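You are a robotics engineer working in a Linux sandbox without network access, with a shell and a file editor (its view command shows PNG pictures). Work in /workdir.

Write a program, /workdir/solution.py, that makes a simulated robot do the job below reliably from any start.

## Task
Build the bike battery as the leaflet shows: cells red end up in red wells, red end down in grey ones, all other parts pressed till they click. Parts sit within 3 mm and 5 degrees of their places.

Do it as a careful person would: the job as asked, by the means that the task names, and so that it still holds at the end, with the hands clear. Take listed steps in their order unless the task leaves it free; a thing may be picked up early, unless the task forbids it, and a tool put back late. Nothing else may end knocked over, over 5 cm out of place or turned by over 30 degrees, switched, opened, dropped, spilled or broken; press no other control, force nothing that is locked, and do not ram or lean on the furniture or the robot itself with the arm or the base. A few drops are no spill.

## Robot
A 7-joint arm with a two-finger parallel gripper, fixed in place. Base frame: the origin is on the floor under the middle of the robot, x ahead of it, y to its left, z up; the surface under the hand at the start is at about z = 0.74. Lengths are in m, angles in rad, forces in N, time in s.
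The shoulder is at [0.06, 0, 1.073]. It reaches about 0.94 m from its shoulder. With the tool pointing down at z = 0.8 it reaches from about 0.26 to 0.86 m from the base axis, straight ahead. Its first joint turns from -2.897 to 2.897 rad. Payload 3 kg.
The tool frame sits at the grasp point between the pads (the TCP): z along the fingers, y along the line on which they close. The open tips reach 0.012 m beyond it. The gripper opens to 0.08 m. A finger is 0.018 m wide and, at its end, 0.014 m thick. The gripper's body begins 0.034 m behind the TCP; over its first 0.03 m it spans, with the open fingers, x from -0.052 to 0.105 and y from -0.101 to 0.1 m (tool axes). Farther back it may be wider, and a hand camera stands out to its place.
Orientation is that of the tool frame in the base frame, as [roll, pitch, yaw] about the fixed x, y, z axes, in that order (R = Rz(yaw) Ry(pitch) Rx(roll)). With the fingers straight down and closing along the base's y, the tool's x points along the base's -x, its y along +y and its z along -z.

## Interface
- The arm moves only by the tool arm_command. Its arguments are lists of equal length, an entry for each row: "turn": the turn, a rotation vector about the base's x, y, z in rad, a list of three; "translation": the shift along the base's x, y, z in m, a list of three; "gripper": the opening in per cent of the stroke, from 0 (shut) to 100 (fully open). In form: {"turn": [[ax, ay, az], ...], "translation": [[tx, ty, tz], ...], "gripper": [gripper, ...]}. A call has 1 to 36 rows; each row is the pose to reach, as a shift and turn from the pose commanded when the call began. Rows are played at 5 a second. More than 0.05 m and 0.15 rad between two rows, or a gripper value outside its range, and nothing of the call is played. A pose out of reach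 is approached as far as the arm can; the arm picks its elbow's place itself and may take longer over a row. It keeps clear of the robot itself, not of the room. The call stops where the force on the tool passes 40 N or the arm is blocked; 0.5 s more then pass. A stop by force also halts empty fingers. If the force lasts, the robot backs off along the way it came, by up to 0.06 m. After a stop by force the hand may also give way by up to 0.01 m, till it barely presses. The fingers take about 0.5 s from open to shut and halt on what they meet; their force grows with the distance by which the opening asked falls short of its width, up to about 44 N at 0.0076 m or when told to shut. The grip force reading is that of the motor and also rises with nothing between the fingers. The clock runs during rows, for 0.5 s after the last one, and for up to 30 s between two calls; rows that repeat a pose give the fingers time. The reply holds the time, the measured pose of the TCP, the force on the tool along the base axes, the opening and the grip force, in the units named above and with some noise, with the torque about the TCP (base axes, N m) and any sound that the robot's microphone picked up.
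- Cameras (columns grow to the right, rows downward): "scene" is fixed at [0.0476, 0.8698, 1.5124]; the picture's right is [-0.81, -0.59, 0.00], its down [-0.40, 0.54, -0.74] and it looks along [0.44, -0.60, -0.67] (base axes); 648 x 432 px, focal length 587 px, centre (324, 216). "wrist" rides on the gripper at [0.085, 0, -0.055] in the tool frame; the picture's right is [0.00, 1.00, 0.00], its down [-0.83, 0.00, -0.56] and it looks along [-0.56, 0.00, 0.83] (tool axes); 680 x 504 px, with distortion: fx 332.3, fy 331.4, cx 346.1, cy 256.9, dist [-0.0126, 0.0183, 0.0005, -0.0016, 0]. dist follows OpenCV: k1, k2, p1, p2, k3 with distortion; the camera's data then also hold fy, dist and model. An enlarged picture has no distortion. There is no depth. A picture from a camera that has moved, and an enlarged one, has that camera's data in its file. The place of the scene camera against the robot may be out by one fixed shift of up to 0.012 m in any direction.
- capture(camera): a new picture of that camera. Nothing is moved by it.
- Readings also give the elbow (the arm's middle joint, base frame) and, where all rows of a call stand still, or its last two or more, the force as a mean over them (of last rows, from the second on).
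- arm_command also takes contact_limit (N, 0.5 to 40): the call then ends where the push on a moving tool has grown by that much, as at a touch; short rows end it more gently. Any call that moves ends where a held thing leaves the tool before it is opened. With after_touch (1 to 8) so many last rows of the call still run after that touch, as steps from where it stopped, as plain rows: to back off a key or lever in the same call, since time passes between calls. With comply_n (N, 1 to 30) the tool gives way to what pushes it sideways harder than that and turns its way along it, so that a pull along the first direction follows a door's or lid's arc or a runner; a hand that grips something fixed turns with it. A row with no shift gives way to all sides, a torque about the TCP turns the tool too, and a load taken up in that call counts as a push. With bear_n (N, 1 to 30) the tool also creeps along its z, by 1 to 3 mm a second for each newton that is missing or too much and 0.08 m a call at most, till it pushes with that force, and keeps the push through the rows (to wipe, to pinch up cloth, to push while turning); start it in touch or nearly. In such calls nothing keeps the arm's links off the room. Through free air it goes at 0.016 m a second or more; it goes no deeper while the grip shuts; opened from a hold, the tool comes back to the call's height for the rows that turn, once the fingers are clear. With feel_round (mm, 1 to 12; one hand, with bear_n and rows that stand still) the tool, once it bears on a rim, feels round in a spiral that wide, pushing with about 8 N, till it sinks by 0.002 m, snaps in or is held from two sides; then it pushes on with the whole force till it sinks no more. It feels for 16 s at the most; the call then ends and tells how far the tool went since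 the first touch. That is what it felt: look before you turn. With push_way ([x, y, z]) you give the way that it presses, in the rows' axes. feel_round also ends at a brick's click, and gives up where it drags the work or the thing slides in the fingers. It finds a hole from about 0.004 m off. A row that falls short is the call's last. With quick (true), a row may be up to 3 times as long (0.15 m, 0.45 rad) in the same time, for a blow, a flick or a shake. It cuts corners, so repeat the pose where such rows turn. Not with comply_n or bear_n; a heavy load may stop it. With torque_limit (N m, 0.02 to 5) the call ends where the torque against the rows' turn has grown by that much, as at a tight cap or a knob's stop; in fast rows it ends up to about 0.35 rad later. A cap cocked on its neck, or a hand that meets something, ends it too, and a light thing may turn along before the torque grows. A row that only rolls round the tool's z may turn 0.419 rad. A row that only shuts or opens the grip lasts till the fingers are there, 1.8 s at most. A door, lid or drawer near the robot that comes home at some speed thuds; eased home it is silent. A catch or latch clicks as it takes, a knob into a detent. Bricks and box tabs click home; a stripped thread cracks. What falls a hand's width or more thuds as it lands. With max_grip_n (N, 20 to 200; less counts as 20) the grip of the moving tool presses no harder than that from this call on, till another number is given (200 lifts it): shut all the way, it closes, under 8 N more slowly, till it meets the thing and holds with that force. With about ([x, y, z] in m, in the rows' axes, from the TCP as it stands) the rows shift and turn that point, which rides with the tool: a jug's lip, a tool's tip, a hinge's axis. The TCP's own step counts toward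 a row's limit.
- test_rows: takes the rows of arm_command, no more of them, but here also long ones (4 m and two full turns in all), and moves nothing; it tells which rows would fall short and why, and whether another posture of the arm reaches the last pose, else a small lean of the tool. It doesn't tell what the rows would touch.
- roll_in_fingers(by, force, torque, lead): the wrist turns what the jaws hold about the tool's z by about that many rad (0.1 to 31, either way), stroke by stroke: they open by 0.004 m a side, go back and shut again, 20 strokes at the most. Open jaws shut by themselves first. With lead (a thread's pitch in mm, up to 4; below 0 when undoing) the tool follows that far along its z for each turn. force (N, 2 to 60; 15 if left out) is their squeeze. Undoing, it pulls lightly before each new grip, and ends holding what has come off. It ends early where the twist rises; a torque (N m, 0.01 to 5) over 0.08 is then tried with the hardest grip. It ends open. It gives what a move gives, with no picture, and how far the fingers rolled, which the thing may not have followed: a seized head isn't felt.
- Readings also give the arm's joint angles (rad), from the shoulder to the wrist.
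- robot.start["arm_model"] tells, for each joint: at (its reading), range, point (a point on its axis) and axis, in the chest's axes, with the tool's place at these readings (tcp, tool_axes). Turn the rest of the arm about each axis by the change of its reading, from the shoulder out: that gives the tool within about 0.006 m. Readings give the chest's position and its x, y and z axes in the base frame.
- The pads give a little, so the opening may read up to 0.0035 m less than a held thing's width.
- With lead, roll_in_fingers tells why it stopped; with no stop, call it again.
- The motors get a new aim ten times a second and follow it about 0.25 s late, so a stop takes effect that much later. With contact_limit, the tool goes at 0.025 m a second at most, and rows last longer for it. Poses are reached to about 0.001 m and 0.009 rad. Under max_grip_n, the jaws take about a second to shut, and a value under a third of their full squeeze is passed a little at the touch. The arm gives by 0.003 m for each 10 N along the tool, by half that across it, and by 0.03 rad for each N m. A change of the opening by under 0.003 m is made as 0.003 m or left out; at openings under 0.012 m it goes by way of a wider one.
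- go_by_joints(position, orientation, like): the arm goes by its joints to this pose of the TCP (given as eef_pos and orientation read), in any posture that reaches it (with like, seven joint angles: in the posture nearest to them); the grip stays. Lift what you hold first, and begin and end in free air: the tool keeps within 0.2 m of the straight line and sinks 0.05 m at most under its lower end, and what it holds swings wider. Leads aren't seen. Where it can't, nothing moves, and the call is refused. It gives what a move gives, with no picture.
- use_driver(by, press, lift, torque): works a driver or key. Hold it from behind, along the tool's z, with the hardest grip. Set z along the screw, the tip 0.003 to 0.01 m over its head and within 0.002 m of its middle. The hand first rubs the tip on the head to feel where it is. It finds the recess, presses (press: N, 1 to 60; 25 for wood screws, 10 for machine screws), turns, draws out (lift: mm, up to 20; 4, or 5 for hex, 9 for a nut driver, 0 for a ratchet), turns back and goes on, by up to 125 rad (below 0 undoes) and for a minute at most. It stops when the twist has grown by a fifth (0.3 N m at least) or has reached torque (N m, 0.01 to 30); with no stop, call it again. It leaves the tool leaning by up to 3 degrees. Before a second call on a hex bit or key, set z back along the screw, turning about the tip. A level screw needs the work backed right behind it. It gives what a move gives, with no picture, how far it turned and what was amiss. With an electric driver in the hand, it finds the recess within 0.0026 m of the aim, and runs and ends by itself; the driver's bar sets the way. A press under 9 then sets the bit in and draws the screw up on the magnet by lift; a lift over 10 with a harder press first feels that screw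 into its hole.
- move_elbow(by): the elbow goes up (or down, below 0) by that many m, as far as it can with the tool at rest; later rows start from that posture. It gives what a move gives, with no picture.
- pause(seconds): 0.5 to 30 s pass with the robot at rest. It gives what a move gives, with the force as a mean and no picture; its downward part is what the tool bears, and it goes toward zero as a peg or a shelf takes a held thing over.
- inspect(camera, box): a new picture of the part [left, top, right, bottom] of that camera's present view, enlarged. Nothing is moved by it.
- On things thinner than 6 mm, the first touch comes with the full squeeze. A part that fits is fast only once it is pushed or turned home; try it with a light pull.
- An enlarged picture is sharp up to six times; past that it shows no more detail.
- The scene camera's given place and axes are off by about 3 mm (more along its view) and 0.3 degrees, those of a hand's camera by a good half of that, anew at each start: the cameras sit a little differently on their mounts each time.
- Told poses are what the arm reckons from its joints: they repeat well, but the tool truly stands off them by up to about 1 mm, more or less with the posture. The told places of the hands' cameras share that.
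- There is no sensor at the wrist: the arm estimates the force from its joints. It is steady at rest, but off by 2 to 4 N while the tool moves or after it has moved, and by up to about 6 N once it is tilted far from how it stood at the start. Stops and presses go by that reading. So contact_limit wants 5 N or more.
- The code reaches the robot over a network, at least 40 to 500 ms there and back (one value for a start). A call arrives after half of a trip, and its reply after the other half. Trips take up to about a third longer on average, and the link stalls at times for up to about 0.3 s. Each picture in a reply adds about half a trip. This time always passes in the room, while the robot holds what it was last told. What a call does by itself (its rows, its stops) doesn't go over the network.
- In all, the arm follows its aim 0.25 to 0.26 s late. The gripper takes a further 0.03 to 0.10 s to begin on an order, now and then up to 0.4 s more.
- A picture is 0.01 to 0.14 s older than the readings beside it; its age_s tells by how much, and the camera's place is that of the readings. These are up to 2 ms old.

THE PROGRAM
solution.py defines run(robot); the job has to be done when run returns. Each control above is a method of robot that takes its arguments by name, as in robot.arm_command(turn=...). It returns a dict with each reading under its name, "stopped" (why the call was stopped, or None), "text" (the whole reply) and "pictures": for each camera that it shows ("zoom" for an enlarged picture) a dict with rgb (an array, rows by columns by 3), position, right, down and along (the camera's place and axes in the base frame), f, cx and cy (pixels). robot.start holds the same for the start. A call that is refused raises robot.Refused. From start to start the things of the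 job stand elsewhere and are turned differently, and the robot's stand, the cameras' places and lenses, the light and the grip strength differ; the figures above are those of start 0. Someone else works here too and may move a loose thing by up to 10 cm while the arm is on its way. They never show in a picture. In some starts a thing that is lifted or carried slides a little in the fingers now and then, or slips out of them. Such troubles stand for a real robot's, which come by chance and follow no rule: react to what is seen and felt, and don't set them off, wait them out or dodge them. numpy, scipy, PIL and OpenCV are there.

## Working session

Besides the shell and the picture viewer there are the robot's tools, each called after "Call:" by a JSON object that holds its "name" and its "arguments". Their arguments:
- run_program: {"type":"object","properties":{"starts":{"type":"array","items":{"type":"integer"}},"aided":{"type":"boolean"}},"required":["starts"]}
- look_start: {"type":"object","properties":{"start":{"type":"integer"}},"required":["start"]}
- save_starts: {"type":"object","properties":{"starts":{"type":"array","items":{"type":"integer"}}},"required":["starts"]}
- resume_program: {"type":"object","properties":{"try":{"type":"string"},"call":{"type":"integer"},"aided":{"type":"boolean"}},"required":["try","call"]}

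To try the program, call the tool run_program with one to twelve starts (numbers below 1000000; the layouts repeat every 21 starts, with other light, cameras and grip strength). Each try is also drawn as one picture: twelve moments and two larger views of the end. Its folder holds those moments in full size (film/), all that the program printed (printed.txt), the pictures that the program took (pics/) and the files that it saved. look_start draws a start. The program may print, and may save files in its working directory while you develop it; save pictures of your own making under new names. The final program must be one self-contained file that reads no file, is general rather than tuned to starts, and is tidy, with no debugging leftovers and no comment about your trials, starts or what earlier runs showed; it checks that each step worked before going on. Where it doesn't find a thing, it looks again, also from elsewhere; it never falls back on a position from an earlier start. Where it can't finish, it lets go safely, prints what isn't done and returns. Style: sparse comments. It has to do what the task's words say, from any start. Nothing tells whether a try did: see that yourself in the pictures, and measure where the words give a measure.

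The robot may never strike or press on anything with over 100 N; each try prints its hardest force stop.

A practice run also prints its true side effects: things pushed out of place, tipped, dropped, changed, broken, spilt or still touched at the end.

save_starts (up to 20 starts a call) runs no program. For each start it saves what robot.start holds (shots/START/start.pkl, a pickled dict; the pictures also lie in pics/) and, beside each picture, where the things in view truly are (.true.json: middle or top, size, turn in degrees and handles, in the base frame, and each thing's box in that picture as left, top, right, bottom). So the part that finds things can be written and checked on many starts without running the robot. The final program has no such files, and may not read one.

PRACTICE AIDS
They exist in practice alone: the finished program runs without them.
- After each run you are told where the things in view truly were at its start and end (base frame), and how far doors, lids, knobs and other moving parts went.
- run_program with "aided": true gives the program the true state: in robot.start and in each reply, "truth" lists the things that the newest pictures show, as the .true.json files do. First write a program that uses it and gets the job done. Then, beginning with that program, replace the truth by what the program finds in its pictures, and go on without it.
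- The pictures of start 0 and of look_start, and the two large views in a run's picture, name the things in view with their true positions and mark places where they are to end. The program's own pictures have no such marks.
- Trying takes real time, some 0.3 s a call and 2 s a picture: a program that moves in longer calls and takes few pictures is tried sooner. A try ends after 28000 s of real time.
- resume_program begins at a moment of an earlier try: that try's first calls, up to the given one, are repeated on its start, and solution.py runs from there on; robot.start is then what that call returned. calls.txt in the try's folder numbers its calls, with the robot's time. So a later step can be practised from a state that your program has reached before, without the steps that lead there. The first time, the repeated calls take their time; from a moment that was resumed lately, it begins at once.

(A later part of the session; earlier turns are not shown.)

```bash
cd /workdir; cat src/06_world.py src/07_find.py
```

```text
class Room:
    """What stands on the table, and ways for the arm between it."""

    def __init__(self, arm):
        self.arm, self.kin = arm, arm.kin
        self.table = 0.74
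        self.things = []
        self.walls = []
        self.held = None
        self.in_hand = np.eye(4)

    def set_top(self, corners):
        """Takes the table's outline, and spreads points over it."""
        self.edges = ConvexHull(corners[:, :2]).equations
        low, high = corners.min(0), corners.max(0)
        grid = np.array(list(itertools.product(np.arange(low[0], high[0], 0.025), np.arange(low[1], high[1], 0.025), [self.table])))
        self.surface = grid[(self.inland(grid) > 0.02) & (np.linalg.norm(grid - self.kin.shoulder, axis=1) < 0.85)]

    def inland(self, points):
        """How far points lie from the table's edge."""
        return -(points[..., :2] @ self.edges[:, :2].T + self.edges[:, 2]).max(-1)

    def obstacles(self, but=()):
        return Boxes.join([t.boxes() for t in self.things if t is not self.held and t not in but] + self.walls)

    def gaps(self, boxes, poses, obstacles, table=True):
        """The free room round the boxes at each of the poses."""
        placed = boxes.at(poses)
        gaps = placed.gaps(obstacles)
        if table:
            gaps = np.minimum(gaps, placed.lowest() - placed.margin - self.table)
        return gaps.reshape(-1, len(boxes.middle)).min(1)

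    def arm_gaps(self, q, obstacles, fingers):
        forearm, wrist, tool = self.kin.frames(q)
        gaps = np.minimum(self.gaps(FOREARM, forearm, obstacles), self.gaps(WRIST, wrist, obstacles))
        return gaps if fingers is None else np.minimum(gaps, self.gaps(Boxes.join([PALM, fingers]), tool, obstacles))

    def load(self):
        """The fingers and what they hold."""
        arm = self.arm
        if self.held is None:
            return finger_boxes(min(arm.width, arm.opening), max(arm.width, arm.opening))
        return Boxes.join([finger_boxes(arm.width), self.held.kind.boxes.at(self.in_hand)])

    def raised(self, q, up, back):
        T = self.kin.frames(q)[2, 0]
        inward = unit((self.kin.shoulder - T[:3, 3]) * (1, 1, 0))
        return q if up == back == 0 else self.kin.solve(shift(up * Z + back * inward) @ T, q)

    def headroom(self, tool):
        """How far the hand and its load are above the height of any loose thing."""
        tops = [t.boxes().highest().max() for t in self.things if t.kind in GRIPS and not t.placed and t is not self.held]
        return Boxes.join([PALM, self.load()]).at(tool).lowest().min() - max(tops + [self.table + 0.06]) - 0.018

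    def route(self, goal):
        """Postures to pass on the way to a goal posture: the lowest way that keeps well clear of everything."""
        start, obstacles, load = self.arm.q, self.obstacles(), self.load()
        heights = [self.headroom(T) for T in self.kin.frames([start, goal])[2]]
        ends = np.clip(self.arm_gaps([start, goal], obstacles, load), -1, 0.025) - 0.002
        best, best_gap = None, -1
        for level, back in ((0, 0), (0.025, 0), (0.05, 0), (0.05, 0.04), (0.1, 0), (0.1, 0.06), (0.18, 0.06), (0.1, 0.14), (0.25, 0.14)):
            stops = [self.raised(q, max(0, level - z), back) for q, z in zip((start, goal), heights)]
            if stops[0] is None or stops[1] is None:
                continue
            stops = [start] + stops + [goal]
            path = self.through(stops, 0.04)
            places = self.kin.frames(path)[2, :, :3, 3]
            wanted = np.min([np.full(len(path), 0.023)]
                            + [e + 0.15 * np.linalg.norm(places - places[k], axis=1) for e, k in zip(ends, (0, -1))], 0)
            gap = min((self.arm_gaps(path, obstacles, load) - wanted).min(),
                      self.headroom(self.kin.frames(self.through(stops[1:3], 0.08))[2]) + 0.008)
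            if gap >= 0:
                return stops
            if gap > best_gap:
                best, best_gap = stops, gap
        return best if best_gap > -0.012 else None

    @staticmethod
    def through(stops, step):
        legs = [np.linspace(a, b, int(np.abs(b - a).max() / step) + 2)[1:] for a, b in zip(stops, stops[1:])]
        return np.vstack([stops[0]] + legs)

    def travel(self, T, q=None):
        arm = self.arm
        q = self.kin.solve(T) if q is None else q
        for attempt in range(3):
            stops = None if q is None else self.route(q)
            if stops is None:
                raise Trouble("no clear way to a pose")
            path = list(self.kin.frames(self.through(stops, 0.02))[2])
            path[0] = arm.aim
            if attempt == 0:
                there = arm.along(path)
            else:
                there = all(arm.by_joints(self.kin.frames(s)[2, 0], s) for s in stops[1:])
            if arm.stopped:
                raise Trouble(f"the arm was stopped on its way ({arm.stopped})")
            if there:
                swing = np.abs(arm.q - q)[3:].max()
                if swing < 0.25 or arm.by_joints(T, q):
                    return
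        raise Trouble("the arm did not reach a pose")

    def viewpoint(self, eye, target, down):
        """A tool pose and posture from which the camera looks from near the eye at the target."""
        obstacles, load = self.obstacles(), self.load()
        inward = unit((self.kin.shoulder - eye) * (1, 1, 0))
        for back in np.arange(0, 0.4, 0.04):
            found = []
            for roll in np.arange(-180, 180, 15) * DEG:
                at = eye + back * inward * (1 if np.hypot(*eye[:2]) > 0.45 else -1)
                T = frame(down, target - at, at) @ turn(Z * roll) @ inv(MOUNT)
                q = self.kin.solve(T)
                if q is not None and T[2, 2] < -0.4 and self.arm_gaps(q, obstacles, load)[0] > 0.025:
                    found.append((self.kin.strain(q) + 0.5 * roll ** 2, T, q))
            found = [f for f in found if f[0] < 2]
            if found:
                return min(found, key=lambda f: f[0])[1:]
        raise Trouble("no place to look from")


# ---------------------------------------------------------------- finding things

FLAT = (0.02, 0.02, 0, 0, 0, 0.3)
LOOSE = (0.02, 0.02, 0.01, 0.2, 0.2, 0.3)


class Hull:
    """A grid over the table that tells how well each place shows a colour in the views that see it."""
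    STEP = 3 * MM

    def __init__(self, views, origin, low, high, least=2):
        self.views, self.origin = views, origin @ shift(low)
        self.shape = (np.ceil((np.array(high) - low) / self.STEP).astype(int) + 1)[::-1]
        self.least = least
        self.look_past(())
        self.top = cv2.erode(self.table(), np.ones((7, 7), np.uint8))

    def look_past(self, others):
        self.seen = [self.spread(view, view.free(others)) for view in self.views]
        count = np.sum(self.seen, 0, dtype=np.float32)
        self.share = np.where(count >= self.least, 1 / (255 * np.maximum(count, 1)), 0).astype(np.float32)
        self.volumes = {}

    def spread(self, view, image):
        P = view.K @ (inv(view.T) @ self.origin)[:3] * (self.STEP, self.STEP, self.STEP, 1)
        layers = np.array([cv2.warpPerspective(image, np.c_[P[:, :2], P[:, 2] * k + P[:, 3]], self.shape[:0:-1].tolist(),
                                               flags=cv2.INTER_LINEAR | cv2.WARP_INVERSE_MAP) for k in range(self.shape[0])])
        return layers * (np.add.outer(P[2, 1] * np.arange(self.shape[1]), P[2, 0] * np.arange(self.shape[2])) + P[2, 3] > 0.05)

    def of(self, colour):
        if colour not in self.volumes:
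            total = np.zeros(self.shape, np.uint16)
            for view, seen in zip(self.views, self.seen):
                total += self.spread(view, view.score(colour)) * seen
            self.volumes[colour] = total * self.share
        return self.volumes[colour]

    def mean(self, colour, places, points):
        """The mean score of the points, set down at each of the places (x, y in grid steps)."""
        steps = np.round(points / self.STEP).astype(int)
        steps = steps[steps[:, 2] < self.shape[0]]
        x, y = (np.clip(places[:, k, None] + steps[:, k], 0, self.shape[2 - k] - 1) for k in (0, 1))
        return self.of(colour)[np.maximum(steps[:, 2], 0), y, x].mean(1)

    def table(self):
        """The table top as a mask, with all that stands on it."""
        bare = cv2.morphologyEx((self.of("table")[0] > 0.6).astype(np.uint8), cv2.MORPH_OPEN, np.ones((9, 9), np.uint8))
        outlines = cv2.findContours(bare, cv2.RETR_EXTERNAL, cv2.CHAIN_APPROX_SIMPLE)[0]
        large = [o for o in outlines if cv2.contourArea(o) * self.STEP ** 2 > 0.02]
        return cv2.fillConvexPoly(0 * bare, cv2.convexHull(np.vstack(large)), 1) if large else 0 * bare + 1

    def search(self, kind, limit):
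        """Likely poses of a kind of thing, the best first, with their scores."""
        grain = kind.grain
        stride = int(round(grain / self.STEP))
        main = next(iter(kind.marks))
        found = [np.zeros((0, 5))]
        for number, rest in enumerate(kind.rests):
            corners = apply(rest, kind.points)
            low, high = (int(max(z, 0) / self.STEP + 0.5) for z in (corners[:, 2].min(), corners[:, 2].max()))
            top = cv2.dilate(self.of(main)[low:high + 1].max(0), np.ones((2 * stride + 1,) * 2, np.uint8)) * self.top
            places = np.argwhere(top[::stride, ::stride] > 0.45)[:, ::-1] * stride
            inner, outer = rim(corners, grain)
            count = 1 if kind.round and abs(rest[2, 2]) > 0.99 else int(2 * np.pi * kind.radius / (1.6 * grain)) + 1
            for yaw in np.arange(count) * 2 * np.pi / count:
                R = turn(Z * yaw)
                score = 0.4 * self.mean(main, places, apply(R, inner)) - 0.6 * self.mean(main, places, apply(R, outer))
                good = score > 0
                at, score = places[good], score[good]
                for colour in set(kind.marks) - set(PLAIN):
                    score += (0.6 if colour == main else 0.4) * self.mean(colour, at, apply(R @ rest, kind.marks[colour]))
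                found.append(np.c_[score, at, 0 * score + yaw, 0 * score + number][score > limit])
        found = np.vstack(found)
        found = found[np.argsort(-found[:, 0])]
        while len(found):
            score, x, y, yaw, number = found[0]
            yield score, self.origin @ shift(x * self.STEP, y * self.STEP, 0) @ turn(Z * yaw) @ kind.rests[int(number)]
            close = np.hypot(found[:, 1] - x, found[:, 2] - y) * self.STEP < 0.45 * kind.radius
            found = found[~(close & (found[:, 4] == number) & (np.cos(found[:, 3] - yaw) > 0.5))]


def rim(corners, grain):
    """Points just inside and just outside a thing's outline as seen from above."""
    ring = corners[cv2.convexHull((corners[:, :2] / MM).astype(np.float32), returnPoints=False)[:, 0]]
    ring[:, 2] = [corners[np.linalg.norm(corners[:, :2] - p[:2], axis=1) < MM, 2].mean() for p in ring]
    ring = np.vstack([ring, ring[0]])
    ends = np.r_[0, np.cumsum(np.linalg.norm(np.diff(ring[:, :2], axis=0), axis=1))]
    at = (np.arange(28) + 0.5) / 28 * ends[-1]
    points = np.stack([np.interp(at, ends, c) for c in ring.T], 1)
    side = np.diff(ring, axis=0)[np.searchsorted(ends, at) - 1]
    out = np.c_[side[:, 1], -side[:, 0], 0 * at] / np.linalg.norm(side[:, :2], axis=1)[:, None]
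    return points - out * grain * 0.8, points + out * grain * 1.6


def likeness(views, kind, T, others=()):
    """How well the views show a thing's colours where it is taken to be; nan if none of them sees it."""
    scores = []
    for view in views:
        for colour, marks in kind.marks.items():
            points = apply(T, marks)
            pixels = view.project(points)
            seen = view.inside(pixels, 1) & ~covered(view, points, others)
            eye = apply(inv(T), view.T[:3, 3])
            entries = np.array([solid.cuts(eye, marks, 0) for solid in kind.solids])
            seen &= np.array([solid.colour == colour for solid in kind.solids])[entries.argmin(0)]
            if not seen.any():
                continue
            shown = view.at(pixels[seen])
            if colour == "metal":
                ring = apply(T, kind.middle) + 1.4 * kind.radius * np.array([heading(a) for a in np.arange(0, 6.2, 0.2)])
                ground = np.median(view.at(view.project(ring)), 0)
                contrast = np.abs(shown - ground).max(1) + np.abs(np.ptp(shown - ground, axis=1))
                scores += list(ramp(contrast / ground.max(), 0.1, 0.3))
            else:
                scores += list(colour_score(shown, colour))
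    return np.mean(scores) if len(scores) >= 8 else np.nan


def shapes(things, near, but=None):
    """The things round a place that may hide it."""
    return [(t.kind.solids, t.T) for t in things if t is not but and np.linalg.norm(t.middle() - near) < t.kind.radius + 0.15]


def judged(views, kind, T, others):
    """A pose fitted to the views, with how well it agrees with them."""
    reaches = np.geomspace(2 * kind.grain, 2 * MM, 5)
    T, share = fit(views, kind.solids, T, FLAT, reaches, others)
    merit = share * np.nan_to_num(likeness(views, kind, T, others))
    if kind in FURNITURE:
        return merit, T
    leaning, share = fit(views, kind.solids, T, LOOSE, reaches[[1, 2, 3, 4, 4]], others)
    return max((merit, T), (0.8 * share * np.nan_to_num(likeness(views, kind, leaning, others)), leaning), key=lambda r: r[0])


def quarter_turns(kind, T):
    """The thing lying flat with its body in the same place, facing each of the four ways."""
    body, rest = kind.solids[0].middle, kind.rests[0 if kind is FUSE else int(abs(T[2, 2]) < 0.7) * (1 if T[2, 0] < 0 else 2)]
    yaw = np.arctan2(-T[0, 1], T[1, 1]) if abs(T[2, 1]) < 0.7 else np.arctan2(-T[0, 0], T[1, 0])
    turned = [pose((turn(Z * (yaw + a * DEG)) @ rest)[:3, :3]) for a in (0, 90, 180, 270)]
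    return [shift(apply(T, body)) @ R @ shift(-body) for R in turned]


def levelled(thing, table, things):
    """Sets a thing square on what it stands on, if it is nearly so."""
    up = thing.T[2, :3]
    axis = thing.T[:3, np.abs(up).argmax()] * np.sign(up[np.abs(up).argmax()])
    if thing.kind.round and abs(up[2]) < 0.5:
        axis = unit(Z - thing.T[:3, 2] * up[2])
    middle, floor = thing.middle(), table
    for other in things:
        if abs(up[2]) > 0.9 and (thing.kind, other.kind) in SOCKETS and other.boxes().distance(middle[None] * (1, 1, 0) + table * Z).min() < MM:
            floor += SOCKETS[thing.kind, other.kind] * MM
    T = shift(middle) @ turn(np.cross(axis, Z)) @ shift(-middle) @ thing.T
    drop = apply(T, thing.kind.points)[:, 2].min() - floor
    thing.level = axis[2] > np.cos(8 * DEG) and abs(drop) < (8 if floor > table else 5) * MM
    if thing.level:
        thing.T = shift(0, 0, -drop) @ T
    return thing


def locate(hull, kind, count, known):
    """Up to so many things of a kind, apart from the known things."""
    guesses = list(itertools.islice(hull.search(kind, 0.3), 40 * count + 20))
    for stand in (t for t in known if kind is BOARD and t.kind is STAND):
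        seats = [stand.T @ shift(x * MM, 0, 8 * MM) for x in (-31.5, 31.5)]
        guesses.insert(0, (9, max(seats, key=lambda T: np.nan_to_num(likeness(hull.views, kind, T)))))
    things = []
    for _ in range(count + 5):
        obstacles = Boxes.join(t.boxes() for t in known + things if (kind, t.kind) not in SOCKETS)
        guesses = [g for g in guesses if kind.boxes.at(g[1]).gaps(obstacles).min() > -0.004 - kind.grain]
        if not guesses or len(things) == count:
            break
        top, middle = guesses[0][0], apply(guesses[0][1], kind.middle)
        near = [np.linalg.norm(apply(T, kind.middle) - middle) < 0.5 * kind.radius for _, T in guesses]
        rivals = [T for (score, T), n in zip(guesses, near) if n and score > top - 0.16][:8]
        guesses = [g for g, n in zip(guesses, near) if not n]
        others = shapes(known + things, middle)
        merit, T = max((judged(hull.views, kind, T, others) for T in rivals), key=lambda r: r[0])
        if kind in (COVER, FUSE):
            merit, T = max([(merit, T)] + [judged(hull.views, kind, t, others) for t in quarter_turns(kind, T)], key=lambda r: r[0])
        if merit > (0.1 if top == 9 else 0.2):
            things.append(Thing(kind, T))
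        LOG.append((kind.name, top, len(rivals), merit, T))
    return things


LOG = []


def find_case(view, table):
    """The case, by the chequer of its red wells."""
    centre = view.on_level([view.c], table)[0]
    hull = Hull([view], shift(centre), (-0.5, -0.5, 0.033), (0.5, 0.5, 0.033), 1)
    red = cv2.blur(hull.of("red")[0], (7, 7))
    best = []
    for yaw in np.arange(0, 360, 6) * DEG:
        R = turn(Z * yaw)
        at = [np.roll(red, -np.round(apply(R, np.array([x, y, 0]) * MM)[:2] / hull.STEP).astype(int), (1, 0)) for x, y, _ in WELLS]
        reds = np.array([a for a, w in zip(at, WELLS) if w[2]])
        score = reds.min(0) + reds.mean(0) - 2 * np.mean([a for a, w in zip(at, WELLS) if not w[2]], 0)
        j, i = np.unravel_index(score.argmax(), score.shape)
        best.append((score[j, i], hull.origin @ shift(i * hull.STEP, j * hull.STEP, -0.033) @ R))
    score, T = max(best, key=lambda b: b[0])
    if score < 0.4:
        return None
    T, share = fit([view], CASE.solids, T, (0.02, 0.02, 0, 0, 0, 0.2), np.array([7, 5, 3, 3, 2]) * MM)
    return T if share > 0.35 else None


def calibrate(views, T):
    """Fits the camera's seat on the hand and the case's pose together."""
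    correction, total = np.eye(4), np.zeros(12)
    slack = np.array([0.02, 0.02, 0.02, 0, 0, 0.1] + [0.003] * 3 + [0.005] * 3)
    share = 0
    for solids, reach in [(CASE.solids, r * MM) for r in (7, 5, 4, 3)] + [(RIMS, r * MM) for r in (3, 2.5, 2, 2)]:
        seen = [(v, m) for v in views for m in [measure(v, solids, T, (), reach)] if m]

        def misses(x):
            moved, seat = nudged(T, x[:6]), nudged(correction, x[6:])
            return np.concatenate([((v.project(apply(moved, m[0]), v.told @ seat) * m[1]).sum(1) - m[2]) * m[4] for v, m in seen])

        weights = np.concatenate([m[3] for _, m in seen])
        x, left = solve(misses, weights, slack, total, reach / 3)
        T, correction, total = nudged(T, x[:6]), nudged(correction, x[6:]), total + x
        for view in views:
            view.T = view.told @ correction
        share = np.mean((weights > 0.2) & (np.abs(left) < 0.8 * MM))
    return T, correction, share
```

```bash
cd /workdir; cat src/08_plan.py
```

```text
# ---------------------------------------------------------------- planning grips

class Grip:
    """The tool's pose in a thing's axes. `fits` tells whether the thing can be put in its place with it."""

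    def __init__(self, T, width, cost=0.0, fits=True):
        self.T, self.width, self.cost, self.fits = T, width, cost, fits


def grips_at(point, back, close, lean, width, cost, fits=True, aside=0.0):
    """Both ways round of a grip whose hand leans from `back` about the closing line; the point is in mm."""
    side = np.cross(close, back) * np.sign(lean)
    z = -(back * np.cos(lean * DEG) + side * abs(np.sin(lean * DEG)))
    return [Grip(frame(s * close, z, (point + aside * side) * MM), width * MM, cost, fits) for s in (1, -1)]


def tip_reach(lean):
    """How far, in mm, the fingertips reach beyond the TCP in a direction that far from their own."""
    s, c = abs(np.sin(lean * DEG)), abs(np.cos(lean * DEG))
    return max(7.5 * s + 12 * c, 9.5 * (s + c))


def rough_grips(point, closings):
    """Grips from all round, good for laying a thing down elsewhere."""
    return [g for close, width in closings for angle in np.arange(0, 360, 22.5) * DEG for away in (1, 6, 9.5, 12)
            for back in [apply(turn(close * angle), np.roll(close, 1))]
            for g in grips_at(point + away * back, back, close, 0, width, 2 + away / 20, False)]


def make_grips():
    leans = np.arange(-90, 91, 15)
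    slight = leans[np.abs(leans) <= 45]
    cell = [g for end in (Z, -Z) for lean in (0, 10, 20, 30, 38, 45, 60, 75, 90) for depth, aside in ((7, 0), (14, 0), (12, 6.5), (22, 6.5), (32, 6.5))
            if lean >= 45 or not aside
            for g in grips_at(end * (32.5 - depth), end, Y, lean, 18, lean / 60 + aside / 20 + abs(depth - 12) / 50, True, aside)]
    cell += [g for lean in (-30, -15, 0, 15, 30) for g in grips_at(X * 6.5, X, Z, lean, 65, 2, False)]
    bridge = [g for lean in slight for close, width, cost in ((Y, 12, 0), (X, 14.5, 0.6))
              for g in grips_at(Z * (10.8 + tip_reach(lean)), Z, close, lean, width, cost + abs(lean) / 30, True,
                                5 * abs(np.sin(lean * DEG)))]
    bridge += rough_grips(Z * 5, ((X, 24.7), (Y, 62.7))) + rough_grips(Z * 11.7, ((Z, 23.4),))
    board = [g for lean in slight for height in (48, 54) for g in grips_at(Z * height, Z, Y, lean, 50, abs(lean) / 30 + height / 30)]
    board += [g for lean in (45, 60, 75) for s in (1, -1) for g in grips_at(Z * 45, Z, Y, s * lean, 50, 4, True, 10.4)]
    board += [g for lean in slight for g in grips_at(Z * 48, Z, X, lean, 10, 3 + abs(lean) / 30)]
    fuse = [g for lean in leans for height in (11, 15) for aside in (0, 10.8) if abs(lean) >= 45 or not aside
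            for g in grips_at(Z * height, Z, Y, lean, 29.2, abs(lean) / 90 + aside / 20, True, aside)]
    fuse += rough_grips(Z * 10.5, ((X, 9), (Y, 29.2))) + rough_grips(Z * 4.25, ((Z, 33.5),))
    cap = [g for lean in np.r_[0:30:7.5, 30:61:15] for extra in (1.5, 4)
           for g in grips_at(Z * (extra + tip_reach(lean)), Z, Y, lean, 19.9, lean / 40 + extra / 10, True, 4 * np.sin(lean * DEG))]
    cap += rough_grips(Z * 8.8, ((Y, 19.9), (Z, 17.6)))
    cover = [g for lean in (-15, 0, 15) for g in grips_at(Z * (91.3 + tip_reach(lean)), Z, X, lean, 11.5, abs(lean) / 15)]
    cover += [g for lean in leans for aside in (0, 4, 7)
              for g in grips_at(Z * (91.3 + tip_reach(lean)), Z, Y, lean, 70, 1 + aside / 10, False, aside)]
    cover += [g for end in (-1, 1) for lean in (-55, -45, -30, 30, 45, 55) for aside in (-8, 0, 8)
              for g in grips_at(np.array([0, end * 82, 4]), -Z, Y, lean, 3, 2, False, aside)]
    found = {CELL: cell, BRIDGE: bridge, BOARD: board, FUSE: fuse, CAP: cap, COVER: cover}
    body = {COVER: Boxes.spanning((-36, -33, -83, 83, 0, 90), (33, 36, -83, 83, 0, 90), (-36, 36, -83, 83, 87, 90))}
    return {kind: [g for g in grips if PALM.at(g.T).gaps(kind.boxes).min() > 0
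                   and (kind not in body or finger_boxes(g.width, g.width + 0.016).at(g.T).gaps(body[kind]).min() > 0)]
            for kind, grips in found.items()}


GRIPS = make_grips()
DRAGS = [g for along in (-45, 0, 45) for angle in np.arange(0, 360, 30) * DEG for lean in (0, 20, 40)
         for close in [np.array([0, np.cos(angle), np.sin(angle)])] for up in (X, -X)
         for g in grips_at(up * (37 + tip_reach(lean)) + Y * along + Z * 45, up, close, lean, 34, lean / 40 + abs(along) / 30, False)]
PRESSES = {kind: [g for lean in (-30, -15, 0, 15, 30) for g in grips_at(Z * (kind.points[:, 2].max() / MM + tip_reach(lean)),
                                                                        Z, Y, lean, 0, abs(lean) / 15)] for kind in GRIPS}
ASKEW = {BRIDGE: (12, 24), FUSE: (12,)}
SIDES = ((0.008, 0.0), (0.005, 0.1), (0.003, 0.4), (0.0017, 1.0))
BACK = 0.045
HOP = 3


def twins(kind, T):
    """The poses in which a thing looks the same as in T."""
    if kind.round:
        if abs(T[2, 2]) < 0.97:
            T = frame(np.cross(Z, T[:3, 2]), T[:3, 2], T[:3, 3])
        return np.array([T @ turn(Z * a * DEG) for a in range(0, 360, 15)])
    return np.array([T] if kind is COVER else [T, T @ turn(Z * np.pi)])


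def costs(holds):
    return np.array([h.cost for h in holds])


def tightness(gaps, ample):
    return np.where(gaps > 0, ramp(gaps, ample, 0) ** 2, np.inf)


class Hold:
    """A grip on a thing at a pose, with the arm's posture and the opening that there is room for."""

    def __init__(self, cost, grip=None, T=None, q=None, opening=None):
        self.cost, self.grip, self.T, self.q, self.opening = cost, grip, T, q, opening
        self.home = False

    @property
    def tool(self):
        return self.T @ self.grip.T


class Planner:
    def __init__(self, room):
        self.room, self.kin = room, room.kin

    def holds(self, poses, grips, but=(), lift=0.05, sides=SIDES):
        """For each grip the best hold on a thing that is at one of the poses."""
        room, best = self.room, [Hold(np.inf)] * len(grips)
        obstacles = room.obstacles(but)
        obstacles = obstacles.some(obstacles.distance(poses[:, :3, 3]).min(0) < 0.45)
        tools = (poses[:, None] @ np.array([g.T for g in grips])).reshape(-1, 4, 4)
        width = np.tile([g.width for g in grips], len(poses))
        cost = np.where(tools[:, 2, 2] < 0.05, 0.6 * (1 + tools[:, 2, 2]), np.inf)
        opening = np.zeros(len(tools))
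        cost[np.isfinite(cost)] += tightness(room.gaps(PALM, tools[np.isfinite(cost)], obstacles), 0.012)
        for w in np.unique(width):
            left = np.flatnonzero(np.isfinite(cost) & (width == w))
            left = left[room.gaps(finger_boxes(w), tools[left], Boxes.spanning()) > 0]
            extra = np.full(len(tools), np.inf)
            for side, price in sides:
                wide = min(w + 2 * side, STROKE)
                left = left[extra[left] > price]
                gaps = [room.gaps(finger_boxes(w, wide), tools[left] @ shift(0, 0, -k), obstacles, False) for k in (0, 0.02)]
                offer = price + tightness(np.min(gaps, 0), 0.003)
                better = offer < extra[left]
                extra[left[better]], opening[left[better]] = offer[better], wide
            cost[width == w] += extra[width == w]
        left = np.flatnonzero(np.isfinite(cost))
        q = np.full((len(tools), 7), np.nan)
        q[left] = self.kin.solve_all(tools[left])
        left = left[np.isfinite(q[left, 0])]
        cost[left] += self.kin.strain(q[left]) + tightness(room.arm_gaps(q[left], obstacles, None), 0.02)
        left = left[np.isfinite(cost[left])]
        for moved in (tools[left] @ shift(0, 0, -BACK), shift(0, 0, lift / 2) @ tools[left], shift(0, 0, lift) @ tools[left]):
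            cost[left] += np.where(room.gaps(PALM, moved, obstacles) > 0, 0, np.inf)
        for k in sorted(left, key=lambda k: cost[k]):
            number = k % len(grips)
            if np.isfinite(cost[k]) and best[number].grip is None:
                beside = [self.kin.solve(T, q[k]) for T in (tools[k] @ shift(0, 0, -BACK), shift(0, 0, lift) @ tools[k])]
                if all(b is not None and np.abs(b - q[k]).max() < 0.7 for b in beside):
                    best[number] = Hold(cost[k], grips[number], poses[k // len(grips)], q[k], opening[k])
        return best

    def picks(self, thing, but=()):
        """Holds on a thing where it is. A small thing may be taken askew: the fingers turn it as they close."""
        kind, grips = thing.kind, GRIPS[thing.kind]
        best = self.holds(twins(kind, thing.T), grips, [thing, *but])
        for angle in ASKEW.get(kind, ()) if thing.level else ():
            turned = [shift(thing.middle()) @ turn(Z * a * DEG) @ shift(-thing.middle()) @ thing.T for a in (angle, -angle)]
            others = self.holds(np.vstack([twins(kind, T) for T in turned]), grips, [thing, *but], sides=SIDES[:1])
            for hold in (h for h in others if h.grip):
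                hold.cost += 1 + angle / 12 if hold.grip.width < 0.04 else np.inf
            best = [min(pair, key=lambda h: h.cost) for pair in zip(best, others)]
        return best

    def homes(self, thing, place, grips, but=()):
        holds = self.holds(twins(thing.kind, place.T), grips, [thing, *but], place.lift)
        for hold in holds:
            hold.home = True
        return [h if g.fits else Hold(np.inf) for h, g in zip(holds, grips)]

    def spots(self, thing, rest, count):
        """Poses on free parts of the table in easy reach; the flat fuse may also lie on the empty tray."""
        room, kind = self.room, thing.kind
        poses = np.array([shift(p) for p in room.surface]) @ rest
        footprint = kind.boxes.at(poses)
        free = footprint.gaps(room.obstacles([thing]), 0.11).reshape(len(poses), -1).min(1)
        inside = room.inland(room.surface[:, None] + apply(rest, kind.points[::7]) * (1, 1, 0)).min(1)
        reach = np.linalg.norm((room.surface - self.kin.shoulder)[:, :2], axis=1)
        merit = (free + 2 * np.minimum(inside, 0.05) - 0.6 * np.maximum(np.abs(reach - 0.55) - 0.09, 0)
                 - 0.03 * np.linalg.norm(room.surface - thing.middle(), axis=1))
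        merit[(free < 0.012) | (inside < 0.015)] = -np.inf
        found = []
        while len(found) < count and np.isfinite(merit.max()):
            found.append(poses[merit.argmax()])
            merit[np.linalg.norm(room.surface - room.surface[merit.argmax()], axis=1) < 0.15] = -np.inf
        if kind is FUSE:
            found += [shift(apply(t.T, np.array([0, y, 0.024]))) @ rest for t in room.things if t.kind is TRAY for y in (-0.07, 0.07)]
        return found

    def rests(self, thing, grips):
        """The holds at each of the ways in which the thing can be laid down."""
        kind = thing.kind
        return [self.holds(twins(kind, T), grips, [thing]) for rest in kind.stable
                for yaw in ([0] if kind.round and abs(rest[2, 2]) > 0.99 else range(0, 360, 30))
                for T in self.spots(thing, turn(Z * yaw * DEG) @ rest, 2)]

    def move(self, thing, place, held=None, park=False):
        """The next move towards a place: its cost, a hold on the thing where it is and one where it goes."""
        grips = GRIPS[thing.kind] + ([held] if held else [])
        price = np.array([g.cost for g in grips])
        here = [Hold(0 if g is held else np.inf) for g in grips] if held else self.picks(thing)
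        best = np.inf, None, None
        if not np.isfinite(costs(here).min()):
            return best
        there = self.homes(thing, place, grips)
        home = costs(there) + price
        if not park:
            k = (costs(here) + home).argmin()
            best = costs(here)[k] + home[k], here[k], there[k]
        rests = self.rests(thing, grips) if best[0] > 2 * HOP and (park or np.isfinite(home.min())) else []
        if rests:
            stop = np.array([costs(r) for r in rests])
            left = np.minimum((stop + home).min(1), 20 if park else np.inf)
            for _ in range(2):
                left = np.minimum(left, (stop + price + (stop + left[:, None]).min(0)).min(1) + HOP)
            total = costs(here) + price + stop + left[:, None] + HOP
            r, k = np.unravel_index(total.argmin(), total.shape)
            if total[r, k] < best[0]:
                best = total[r, k], here[k], rests[r][k]
        return best

    def aside(self, thing, grip):
        """A hold that sets a held thing down anywhere: on one of its faces if that can be done, else as it is held."""
        holds = [r[0] for r in self.rests(thing, [grip])]
        if not np.isfinite(costs(holds).min(initial=np.inf)):
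            R = pose((self.room.arm.T @ inv(grip.T))[:3, :3])
            fingers = finger_boxes(grip.width).at(R @ grip.T).lowest().min() - apply(R, thing.kind.points)[:, 2].min()
            holds = [self.holds(T[None], [grip], [thing])[0] for yaw in range(0, 360, 45)
                     for T in self.spots(thing, thing.kind.resting(turn(Z * yaw * DEG) @ R, max(0, 0.002 - fingers)), 3)]
        return min(holds + [Hold(np.inf)], key=lambda h: h.cost)

    def blockers(self, thing, place):
        """The fewest loose things that must go before a thing can be taken and put in its place."""
        def possible(gone):
            return np.isfinite(costs(self.picks(thing, gone)).min() + costs(self.homes(thing, place, GRIPS[thing.kind], gone)).min())

        def distance(other):
            return other.boxes().distance(np.array([thing.middle(), place.T[:3, 3]])).min()

        gone = sorted((t for t in self.room.things if t.kind in GRIPS and not t.placed and t is not thing and distance(t) < 0.3),
                      key=distance, reverse=True)
        if not possible(gone):
            return []
        for other in list(gone):
            if possible([t for t in gone if t is not other]):
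                gone.remove(other)
        return gone

    def drag(self, thing):
        """Holds at both ends of a short slide over the table that brings the lying cover to where it can be taken."""
        room, middle = self.room, thing.middle()
        grips = [g for g in DRAGS if (thing.T @ g.T)[2, 2] < 0]
        here = self.holds(thing.T[None], grips, [thing], sides=SIDES[-1:])
        obstacles = room.obstacles([thing])
        least = min(thing.boxes().gaps(obstacles).min(), 0.006) - 0.001
        slides = [(far + 0.05 * abs(angle), shift(middle + far * heading(way)) @ turn(Z * angle) @ shift(-middle) @ thing.T)
                  for far in (0.02, 0.04, 0.07, 0.1, 0.14) for way in np.arange(0, 360, 30) * DEG
                  for angle in np.array([0, -20, 20, -40, 40]) * DEG]
        best = np.inf, None, None
        for length, T in sorted(slides, key=lambda s: s[0]):
            path = [between(thing.T, T, k) for k in np.linspace(0.2, 1, 5)]
            if 30 * length > best[0] or thing.kind.boxes.at(path).gaps(obstacles).min() < least:
                continue
            ease = np.sort(costs(self.holds(T[None], GRIPS[thing.kind], [thing])) + [g.cost for g in GRIPS[thing.kind]])[1]
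            if 30 * length + ease < best[0] and room.inland(apply(T, thing.kind.points)).min() > 0.01:
                there = self.holds(T[None], grips, [thing], sides=SIDES[-1:])
                total = costs(here) + costs(there) + [g.cost for g in grips] + 30 * length + ease
                if total.min() < best[0]:
                    best = total.min(), here[total.argmin()], there[total.argmin()]
        return best
```

```bash
cd /workdir; cat src/09_job.py
```

```text
# ---------------------------------------------------------------- the job

SURVEY = [(-200, 400, 50, 400), (-200, 140, 50, 140), (-200, -140, 50, -140), (-200, -400, 50, -400),
          (140, -330, 20, -400), (100, -80, 0, -150), (100, 80, 0, 150), (140, 330, 20, 400)]
CLOSE_UPS = [(-60, 0, (0, 80, -140)), (0, -30, (0, 0, -160)), (0, 0, (0, -100, -140)), (0, 0, (80, 100, -130)),
             (90, 0, (80, 0, -130)), (90, 25, (0, 0, -160)), (170, 0, (0, 100, -140)), (170, -30, (0, -50, -160))]
PARTS = ((CELL, 10), (BRIDGE, 5), (FUSE, 1), (CAP, 1), (BOARD, 1))


class Eyes:
    """Finds things and keeps the room's record of them true."""

    def __init__(self, room):
        self.room, self.arm = room, room.arm
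        self.case = None
        self.gripped = np.eye(4)
        self.fresh = False

    def first_look(self):
        room, arm = self.room, self.arm
        scene = View(arm.robot.start["pictures"]["scene"])
        way = scene.on_level([scene.c], room.table)[0] - room.kin.shoulder
        foot = room.kin.shoulder * (1, 1, 0) + Z * room.table
        for aside, height in ((0, 0.42), (0.35, 0.42), (-0.35, 0.42), (0, 0.5), (0.7, 0.45), (-0.7, 0.45)):
            out = heading(np.arctan2(way[1], way[0]) + aside)
            room.travel(*room.viewpoint(foot + 0.33 * out + Z * height, foot + 0.6 * out, out))
            view = arm.capture()
            self.case = find_case(view, room.table)
            if self.case is not None:
                return view
        raise Trouble("the battery case was not found")

    def close_ups(self):
        room, views = self.room, []
        for yaw, tilt, offset in CLOSE_UPS:
            T = self.case @ shift(0, 0, 0.035) @ turn(Z * yaw * DEG) @ frame(Y, -Z) @ turn(Y * tilt * DEG) @ shift(np.array(offset) * MM)
            q = room.kin.solve(T)
            if q is not None and room.kin.strain(q) < 2 and room.arm_gaps(q, room.obstacles(), room.load())[0] > 0.01:
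                room.travel(T, q)
                views.append(self.arm.zoom(apply(self.case, CASE.points), 0.01))
        return views

    def tour(self, offset=(0, 0, 0)):
        views = []
        self.arm.opening = STROKE
        for x, y, to_x, to_y in SURVEY:
            eye, target = apply(self.case, np.array([np.add((x, y, 420), offset), (to_x, to_y, 0)]) * MM)
            self.room.travel(*self.room.viewpoint(eye, target, np.sign(to_x - x) * self.case[:3, 0]))
            views.append(self.arm.capture())
        return views

    def begin(self):
        room, arm = self.room, self.arm
        views = [self.first_look()]
        room.walls = [Boxes.spanning((230, 600, -330, 330, 0, 150), (300, 600, -330, 330, 0, 330),
                                     (-400, 300, -600, 600, 0, 100)).at(self.case)]
        close = self.close_ups()
        views += self.tour()
        arm.learning = False
        self.case, arm.correction, share = calibrate([arm.corrected(v) for v in close + views], self.case)
        if share < 0.4:
            raise Trouble("the case could not be measured")
        room.table = self.case[2, 3]
        room.things = [Thing(CASE, self.case)]
        self.survey(views)

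    def survey(self, views=()):
        """Finds all loose things anew; looks again from elsewhere while some are missing."""
        room, views = self.room, list(views) or self.tour()
        for offset in ((-60, 70, -40), None):
            hull = Hull(views, self.case, *BENCH)
            known = [t for t in room.things if t.placed or t.kind is CASE]
            whole = True
            for kind, count in ((LEAFLET, 1), (COVER, 1), (TRAY, 1), (STAND, 1)) + PARTS:
                count -= sum(t.kind is kind for t in known)
                found = locate(hull, kind, count, known) if count else []
                if kind in FURNITURE:
                    found = found or [t for t in room.things if t.kind is kind]
                known += [t if kind in FURNITURE else levelled(t, room.table, known) for t in found]
                whole &= len(found) == count
                if kind is COVER:
                    hull.look_past([(t.kind.solids, t.T) for t in known if t.kind in (LEAFLET, COVER) or t.placed])
            if whole or offset is None:
                break
            views += self.tour(offset)
        room.things, self.fresh = known, True
        corners = cv2.convexHull(np.argwhere(hull.top)[:, ::-1].astype(np.int32))[:, 0]
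        room.set_top(apply(hull.origin, np.c_[corners * hull.STEP, np.zeros(len(corners))]))
        room.walls = [Boxes.spanning((530, 700, -900, 900, -100, 1200), margin=10).at(self.case)]

    def others(self, thing):
        return shapes([t for t in self.room.things if t is not self.room.held], thing.middle(), thing)

    def confirm(self, view, thing, reaches):
        """Fits a resting thing to one view."""
        kind, others = thing.kind, self.others(thing)
        yaw = 0 if kind.round and abs(thing.T[2, 2]) > 0.99 else 0.1
        slack = (0.005, 0.005, 0.0003, 0, 0, yaw) if thing.level else (0.003, 0.003, 0.002, 0.04, 0.04, 0.05)
        T, share = fit([view], kind.solids, thing.T, slack, np.array(reaches) * MM, others)
        like = likeness([view], kind, T, others)
        note('wide' if reaches[0] > 3 else 'close', thing, T, share, like, view)
        if not share + min(np.nan_to_num(like), 0.6) > (0.5 if self.fresh else 0.9):
            raise Trouble(f"the {kind.name} is not where it was")
        thing.T = T

    def watch(self, view, near):
        """Makes sure that nothing has been put down round a place since the survey."""
        room = self.room
        ring = near * (1, 1, 0) + Z * room.table + np.array([r * heading(a) for r in np.arange(0, 0.17, 0.02) for a in np.arange(0, 6.2, 0.2)])
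        known = room.obstacles()
        if room.held:
            known = Boxes.join([known, room.held.kind.boxes.at(view.hand @ room.in_hand)])
        known.half = known.half + 5 * MM
        odd = np.max([view.score(c) for c in ("red", "teal", "orange", "yellow", "blue", "green", "dark")], 0) > 170
        odd = odd * view.free() * view.mask([ring[room.inland(ring) > 0.025]]) * (1 - view.mask(known.corners()))
        size = int(6 * MM * view.f[0] / max(view.depth(near), 0.1))
        found = cv2.erode(odd, np.ones((size, size), np.uint8), borderValue=0).any()
        if found:
            note('stranger', self.fresh)
        if found and not self.fresh:
            raise Trouble("something has been moved")

    def in_hand(self, view):
        """Fits the held thing, which can slide and pivot between the pads."""
        room = self.room
        kind = room.held.kind
        others = shapes(room.things, view.hand[:3, 3], room.held)

        def tried(start, slack, reaches):
            T, share = fit([view], kind.solids, view.hand @ start, slack, np.array(reaches) * MM, others, view.hand)
            return share, inv(view.hand) @ T

        share, T = tried(self.gripped, (0.0004, 0.0003, 0.0004, 0.004, 0.006, 0.004), (2, 1.2, 0.8))
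        if share < 0.8:
            down = view.hand[2, :3] * (-1, 0, -1)
            starts = [shift(far * down) @ turn(Y * angle * DEG) @ self.gripped for far in (0, 0.004, 0.009) for angle in (0, -12, 12)]
            found = [tried(start, (0.002, 0.0003, 0.002, 0.004, 0.06, 0.004), (5, 3, 2, 1.2, 0.8)) for start in starts]
            better, slid = max(((s - 10 * apart(F, T)[0] - 0.3 * apart(F, T)[1], F) for s, F in found), key=lambda f: f[0])
            if better > max(share + 0.25, 0.55):
                note('slide', round(share, 2), round(better, 2), d6(slid, self.gripped))
                self.gripped = T = slid
        note('hand', room.held, T, share, likeness([view], kind, view.hand @ T, others), view)
        room.in_hand = T

    def case_in(self, view):
        """The case as it shows in one near view, which takes out the arm's error at this posture."""
        room, back = self.room, inv(self.case)
        fixed = [t for t in room.things if t.placed and t.kind in (BRIDGE, FUSE)]
        solids = LANDMARKS + [Solid(apply(back @ t.T, s.points), s.colour) for t in fixed for s in t.kind.solids if s.colour != "metal"]
        others = shapes([t for t in room.things if t not in fixed and t.kind is not CASE], self.case[:3, 3], room.held)
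        others.append((room.held.kind.solids, view.hand @ room.in_hand))
        T, share = fit([view], solids, self.case, (0.0005, 0.0005, 0.0004, 0, 0, 0.002), np.array([2.5, 1.5, 1, 0.8]) * MM, others)
        note('case', room.held, T, share, 0, view)
        return T if share > 0.3 else self.case


class Hands:
    """Takes things and puts them down."""

    def __init__(self, room, eyes, planner):
        self.room, self.arm, self.eyes, self.planner = room, room.arm, eyes, planner
        self.grip_width = 0.0

    def reach(self, thing, hold):
        """Brings the open hand before a thing and looks at it closely."""
        room, arm = self.room, self.arm
        arm.opening = hold.opening
        before = hold.tool @ shift(0, 0, -BACK)
        above = shift(0, 0, max(0, -room.headroom(before))) @ before
        room.travel(above, room.kin.solve(above, hold.q))
        was, view = thing.T, arm.capture()
        self.eyes.confirm(view, thing, (6, 4, 3, 2))
        self.eyes.watch(view, thing.middle())
        hold.T, was = thing.T @ inv(was) @ hold.T, thing.T
        self.move(hold.tool @ shift(0, 0, -BACK))
        self.eyes.confirm(arm.zoom(apply(thing.T, thing.kind.points), 0.01), thing, (3, 2, 1.2, 0.8))
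        hold.T = thing.T @ inv(was) @ hold.T

    def move(self, T, step=0.03):
        self.arm.straight(T, step)
        self.feel()
        if self.arm.stopped:
            raise Trouble(f"the arm was stopped ({self.arm.stopped})")

    def lost(self):
        thing = self.room.held
        return thing is not None and self.arm.width < (self.arm.opening + 0.0009 if thing.kind is CAP else self.grip_width - 0.0025)

    def feel(self):
        if self.lost():
            raise Trouble(f"the {self.room.held.kind.name} slipped out of the fingers")

    def take(self, thing, hold):
        room, arm = self.room, self.arm
        self.reach(thing, hold)
        tool = hold.tool
        self.move(tool @ shift(0, 0, -0.028))
        arm.straight(tool, step=0.005, contact_limit=9)
        if apart(arm.T, tool)[0] > 2.5 * MM:
            arm.straight(tool @ shift(0, 0, -BACK))
            raise Trouble(f"the fingers met something on the way to the {thing.kind.name}")
        arm.settle(tool)
        arm.set_opening(hold.grip.width - 0.0045 if thing.kind is CAP else 0, 3)
        note('grip', arm.width / MM, arm.reply["gripper_force"])
        if not -3.7 * MM < arm.width - hold.grip.width < 2 * MM or arm.width < MM:
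            arm.set_opening(hold.opening)
            arm.straight(tool @ shift(0, 0, -BACK))
            raise Trouble(f"the {thing.kind.name} was not gripped")
        room.held, room.in_hand = thing, inv(arm.T) @ hold.T
        room.in_hand[1, 3] = inv(hold.grip.T)[1, 3]
        self.grip_width, self.eyes.gripped, self.eyes.fresh = arm.width, room.in_hand, False
        self.move(shift(0, 0, 0.045) @ arm.aim, 0.012)
        self.check()

    def check(self):
        """Looks at the held thing."""
        room, arm = self.room, self.arm
        self.feel()
        self.eyes.in_hand(arm.zoom(apply(arm.T @ room.in_hand, room.held.kind.points), 0.012))

    def slid(self, hold):
        far, turned = apart(inv(self.room.in_hand), hold.grip.T)
        return far > 2.5 * MM or turned > 4 * DEG

    def release(self, opening):
        room, arm = self.room, self.arm
        room.held.T = arm.T @ room.in_hand
        room.held = None
        arm.set_opening(opening, 3)
        arm.straight(arm.aim @ shift(0, 0, -BACK), step=0.015)

    def hover(self, hold, height):
        room = self.room
        above = shift(0, 0, height) @ hold.T @ inv(room.in_hand)
        room.travel(above, room.kin.solve(above, hold.q))

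    def lay(self, hold):
        """Sets the held thing down. False if it has slid in the fingers on the way."""
        self.hover(hold, 0.03)
        self.check()
        if self.slid(hold):
            return False
        self.set_down(hold)
        return True

    def set_down(self, hold):
        room, arm, thing = self.room, self.arm, self.room.held
        tool = hold.T @ inv(room.in_hand)
        self.move(shift(0, 0, 0.007) @ tool)
        arm.straight(shift(0, 0, -0.005) @ tool, step=0.0015, contact_limit=5)
        self.release(hold.opening)
        thing.T = shift(0, 0, hold.T[2, 3] - thing.T[2, 3]) @ thing.T
        thing.level = True

    def fit_in(self, hold, place):
        """Puts the held thing in its place. False if it is still in the hand."""
        room, arm, eyes, thing = self.room, self.arm, self.eyes, self.room.held
        self.hover(hold, place.lift)
        self.check()
        if self.slid(hold):
            return False
        tool = eyes.case_in(arm.capture()) @ inv(eyes.case) @ hold.T @ inv(room.in_hand)
        start = shift(0, 0, place.entry + 0.005) @ tool
        self.move(start, 0.015)
        arm.settle(start)
        clicks = arm.clicks
        if not self.lower(tool, place):
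            self.feel()
            self.move(shift(0, 0, place.lift) @ tool, 0.01)
            return False
        if thing.kind is not CELL:
            self.press(clicks, tool[2, 3] - 0.003)
            note('seated', d6(arm.T, tool), arm.force)
        self.release(hold.opening)
        thing.T = place.T
        if thing.kind is not CELL and arm.clicks == clicks:
            self.press_on(thing)
        thing.placed, place.thing = True, thing
        return True

    def lower(self, tool, place):
        """Goes down till the thing rests on something, and tells whether it is inside its seat."""
        arm = self.arm
        inside = tool[2, 3] + place.play
        arm.straight(shift(0, 0, -0.003) @ tool, step=0.003, contact_limit=7)
        note('touch', d6(arm.T, tool), arm.force)
        self.feel()
        if inside < arm.T[2, 3] < tool[2, 3] + place.entry + 0.003:
            arm.play([arm.aim] * 3, bear_n=10, feel_round=4, push_way=[0, 0, -1])
            arm.aim = arm.T
            arm.straight(shift(0, 0, tool[2, 3] - 0.003 - arm.T[2, 3]) @ arm.T, step=0.003, contact_limit=7)
            note('felt', d6(arm.T, tool), arm.force)
        return arm.T[2, 3] < inside

    def press(self, clicks, floor):
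        """Pushes straight down, harder and harder, till a click is heard; the hand yields to the sides."""
        arm = self.arm
        idle = arm.force
        for _ in range(16):
            if arm.clicks > clicks or arm.T[2, 3] < floor:
                break
            aside = (arm.force - idle)[:2] * 0.15 * MM
            step = 0.0025 if arm.force[2] < 32 else 0.007
            if not arm.play([shift(*aside, -step) @ arm.aim] * 3, loaded=True):
                break
            note('press', (arm.T[2, 3] - floor) / MM - 3, arm.force, arm.clicks - clicks)
        arm.play([arm.T], loaded=True)
        arm.aim = arm.T

    def press_on(self, thing):
        """Presses a part home with the shut fingers."""
        room, arm = self.room, self.arm
        holds = self.planner.holds(twins(thing.kind, thing.T), PRESSES[thing.kind], [thing], sides=((0, 0),))
        hold = min(holds, key=lambda h: h.cost + (h.grip.cost if h.grip else 0))
        if hold.grip is None:
            raise Trouble(f"the {thing.kind.name} cannot be pressed")
        arm.opening = 0
        above = shift(0, 0, 0.025) @ hold.tool
        room.travel(above, room.kin.solve(above, hold.q))
        arm.settle(above)
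        clicks = arm.clicks
        arm.straight(shift(0, 0, -0.003) @ hold.tool, step=0.003, contact_limit=7)
        self.press(clicks, hold.tool[2, 3] - 0.003)
        arm.straight(above)
        if arm.clicks == clicks:
            raise Trouble(f"the {thing.kind.name} did not click")

    def slide(self, thing, here, there):
        """Draws a lying thing over the table with the fingertips."""
        arm = self.arm
        way = there.T @ inv(here.T)
        self.reach(thing, here)
        self.move(shift(0, 0, 0.012) @ here.tool)
        arm.straight(shift(0, 0, -0.006) @ here.tool, step=0.002, contact_limit=5)
        start = arm.T
        arm.straight(way @ start, step=0.005, bear_n=5, push_way=[0, 0, -1])
        thing.T = arm.T @ inv(start) @ thing.T
        arm.aim = arm.T
        self.move(shift(0, 0, 0.04) @ arm.T)
        self.eyes.confirm(arm.capture(), thing, (14, 10, 6, 4, 3, 2))

    def let_go(self):
        """Lifts the hand out from between the things, and sets down what it holds on a free spot."""
        room, arm = self.room, self.arm
        if self.lost():
            room.held = None
        arm.aim = arm.T
        if room.held is None and arm.opening < arm.width - MM:
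            arm.set_opening(arm.width + 0.008)
        arm.straight(shift(0, 0, np.clip(0.03 - room.headroom(arm.T), 0.01, 0.12)) @ arm.T, step=0.015)
        if room.held:
            self.check()
            hold = self.planner.aside(room.held, Grip(inv(room.in_hand), self.grip_width))
            if hold.grip is None:
                raise Trouble(f"there is no room to put down the {room.held.kind.name}")
            self.hover(hold, 0.03)
            self.set_down(hold)


class Job:
    def __init__(self, robot):
        self.arm = Arm(robot)
        self.room = Room(self.arm)
        self.planner = Planner(self.room)
        self.eyes = Eyes(self.room)
        self.hands = Hands(self.room, self.eyes, self.planner)
        self.steps = []

    def candidates(self, place):
        loose = [t for t in self.room.things if t.kind is place.kind and not t.placed]
        right = [t for t in loose if place.kind is not CELL or t.T[2, 2] * place.T[2, 2] > -0.3]
        return sorted(right or loose, key=lambda t: np.linalg.norm(t.middle() - place.T[:3, 3]))

    def place_of(self, thing):
        return next(p for step in self.steps for p in step if p.kind is thing.kind and p.thing is None)

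    def advance(self, place):
        """One move that brings a place nearer to being filled: of its part, or of a thing in the way."""
        things = self.candidates(place)
        if not things:
            raise Trouble(f"{place.name} was not found")
        if any(self.shift_thing(thing, place) for thing in things):
            return
        for thing in things:
            for other in self.planner.blockers(thing, place) or [thing]:
                if other is not thing and self.shift_thing(other, self.place_of(other), park=True):
                    return
                if other.kind is COVER:
                    cost, here, there = self.planner.drag(other)
                    if np.isfinite(cost):
                        note('plan', 'drag', cost, here, there)
                        return self.hands.slide(other, here, there)
        raise Trouble(f"no way was found to put {place.name} in its place")

    def shift_thing(self, thing, place, park=False):
        """Takes a thing to its place or to where it can be gripped better. False if there is no way to."""
        hands = self.hands
        cost, here, there = self.planner.move(thing, place, park=park)
        if not np.isfinite(cost):
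            return False
        note('plan', place.name, cost, here, there)
        hands.take(thing, here)
        for attempt in range(7):
            if hands.slid(there) or attempt == 4:
                grip = Grip(inv(self.room.in_hand), there.grip.width, 0, there.grip.fits)
                cost, _, there = self.planner.move(thing, place, grip, park or attempt >= 4)
                if not np.isfinite(cost):
                    break
                note('plan', 'again', cost, there, there)
            if hands.fit_in(there, place) if there.home else hands.lay(there):
                return True
        raise Trouble(f"the {thing.kind.name} could not be put down")

    def recover(self):
        for attempt in range(3):
            try:
                self.hands.let_go()
                return self.eyes.survey()
            except Trouble as trouble:
                print(f"Setback: {trouble}.")
        raise Trouble("the arm could not get clear")

    def work(self):
        for step in self.steps:
            for place in step:
                for attempt in range(14):
                    checkpoint(self)
                    try:
                        if place.thing is None:
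                            self.advance(place)
                    except Trouble as trouble:
                        print(f"Setback: {trouble}.")
                        DBG['setbacks'] = DBG.get('setbacks', 0) + 1
                        if DBG['setbacks'] > 4:
                            raise
                        self.recover()
                    if place.thing:
                        break
                else:
                    raise Trouble(f"{place.name} could not be put in its place")
```

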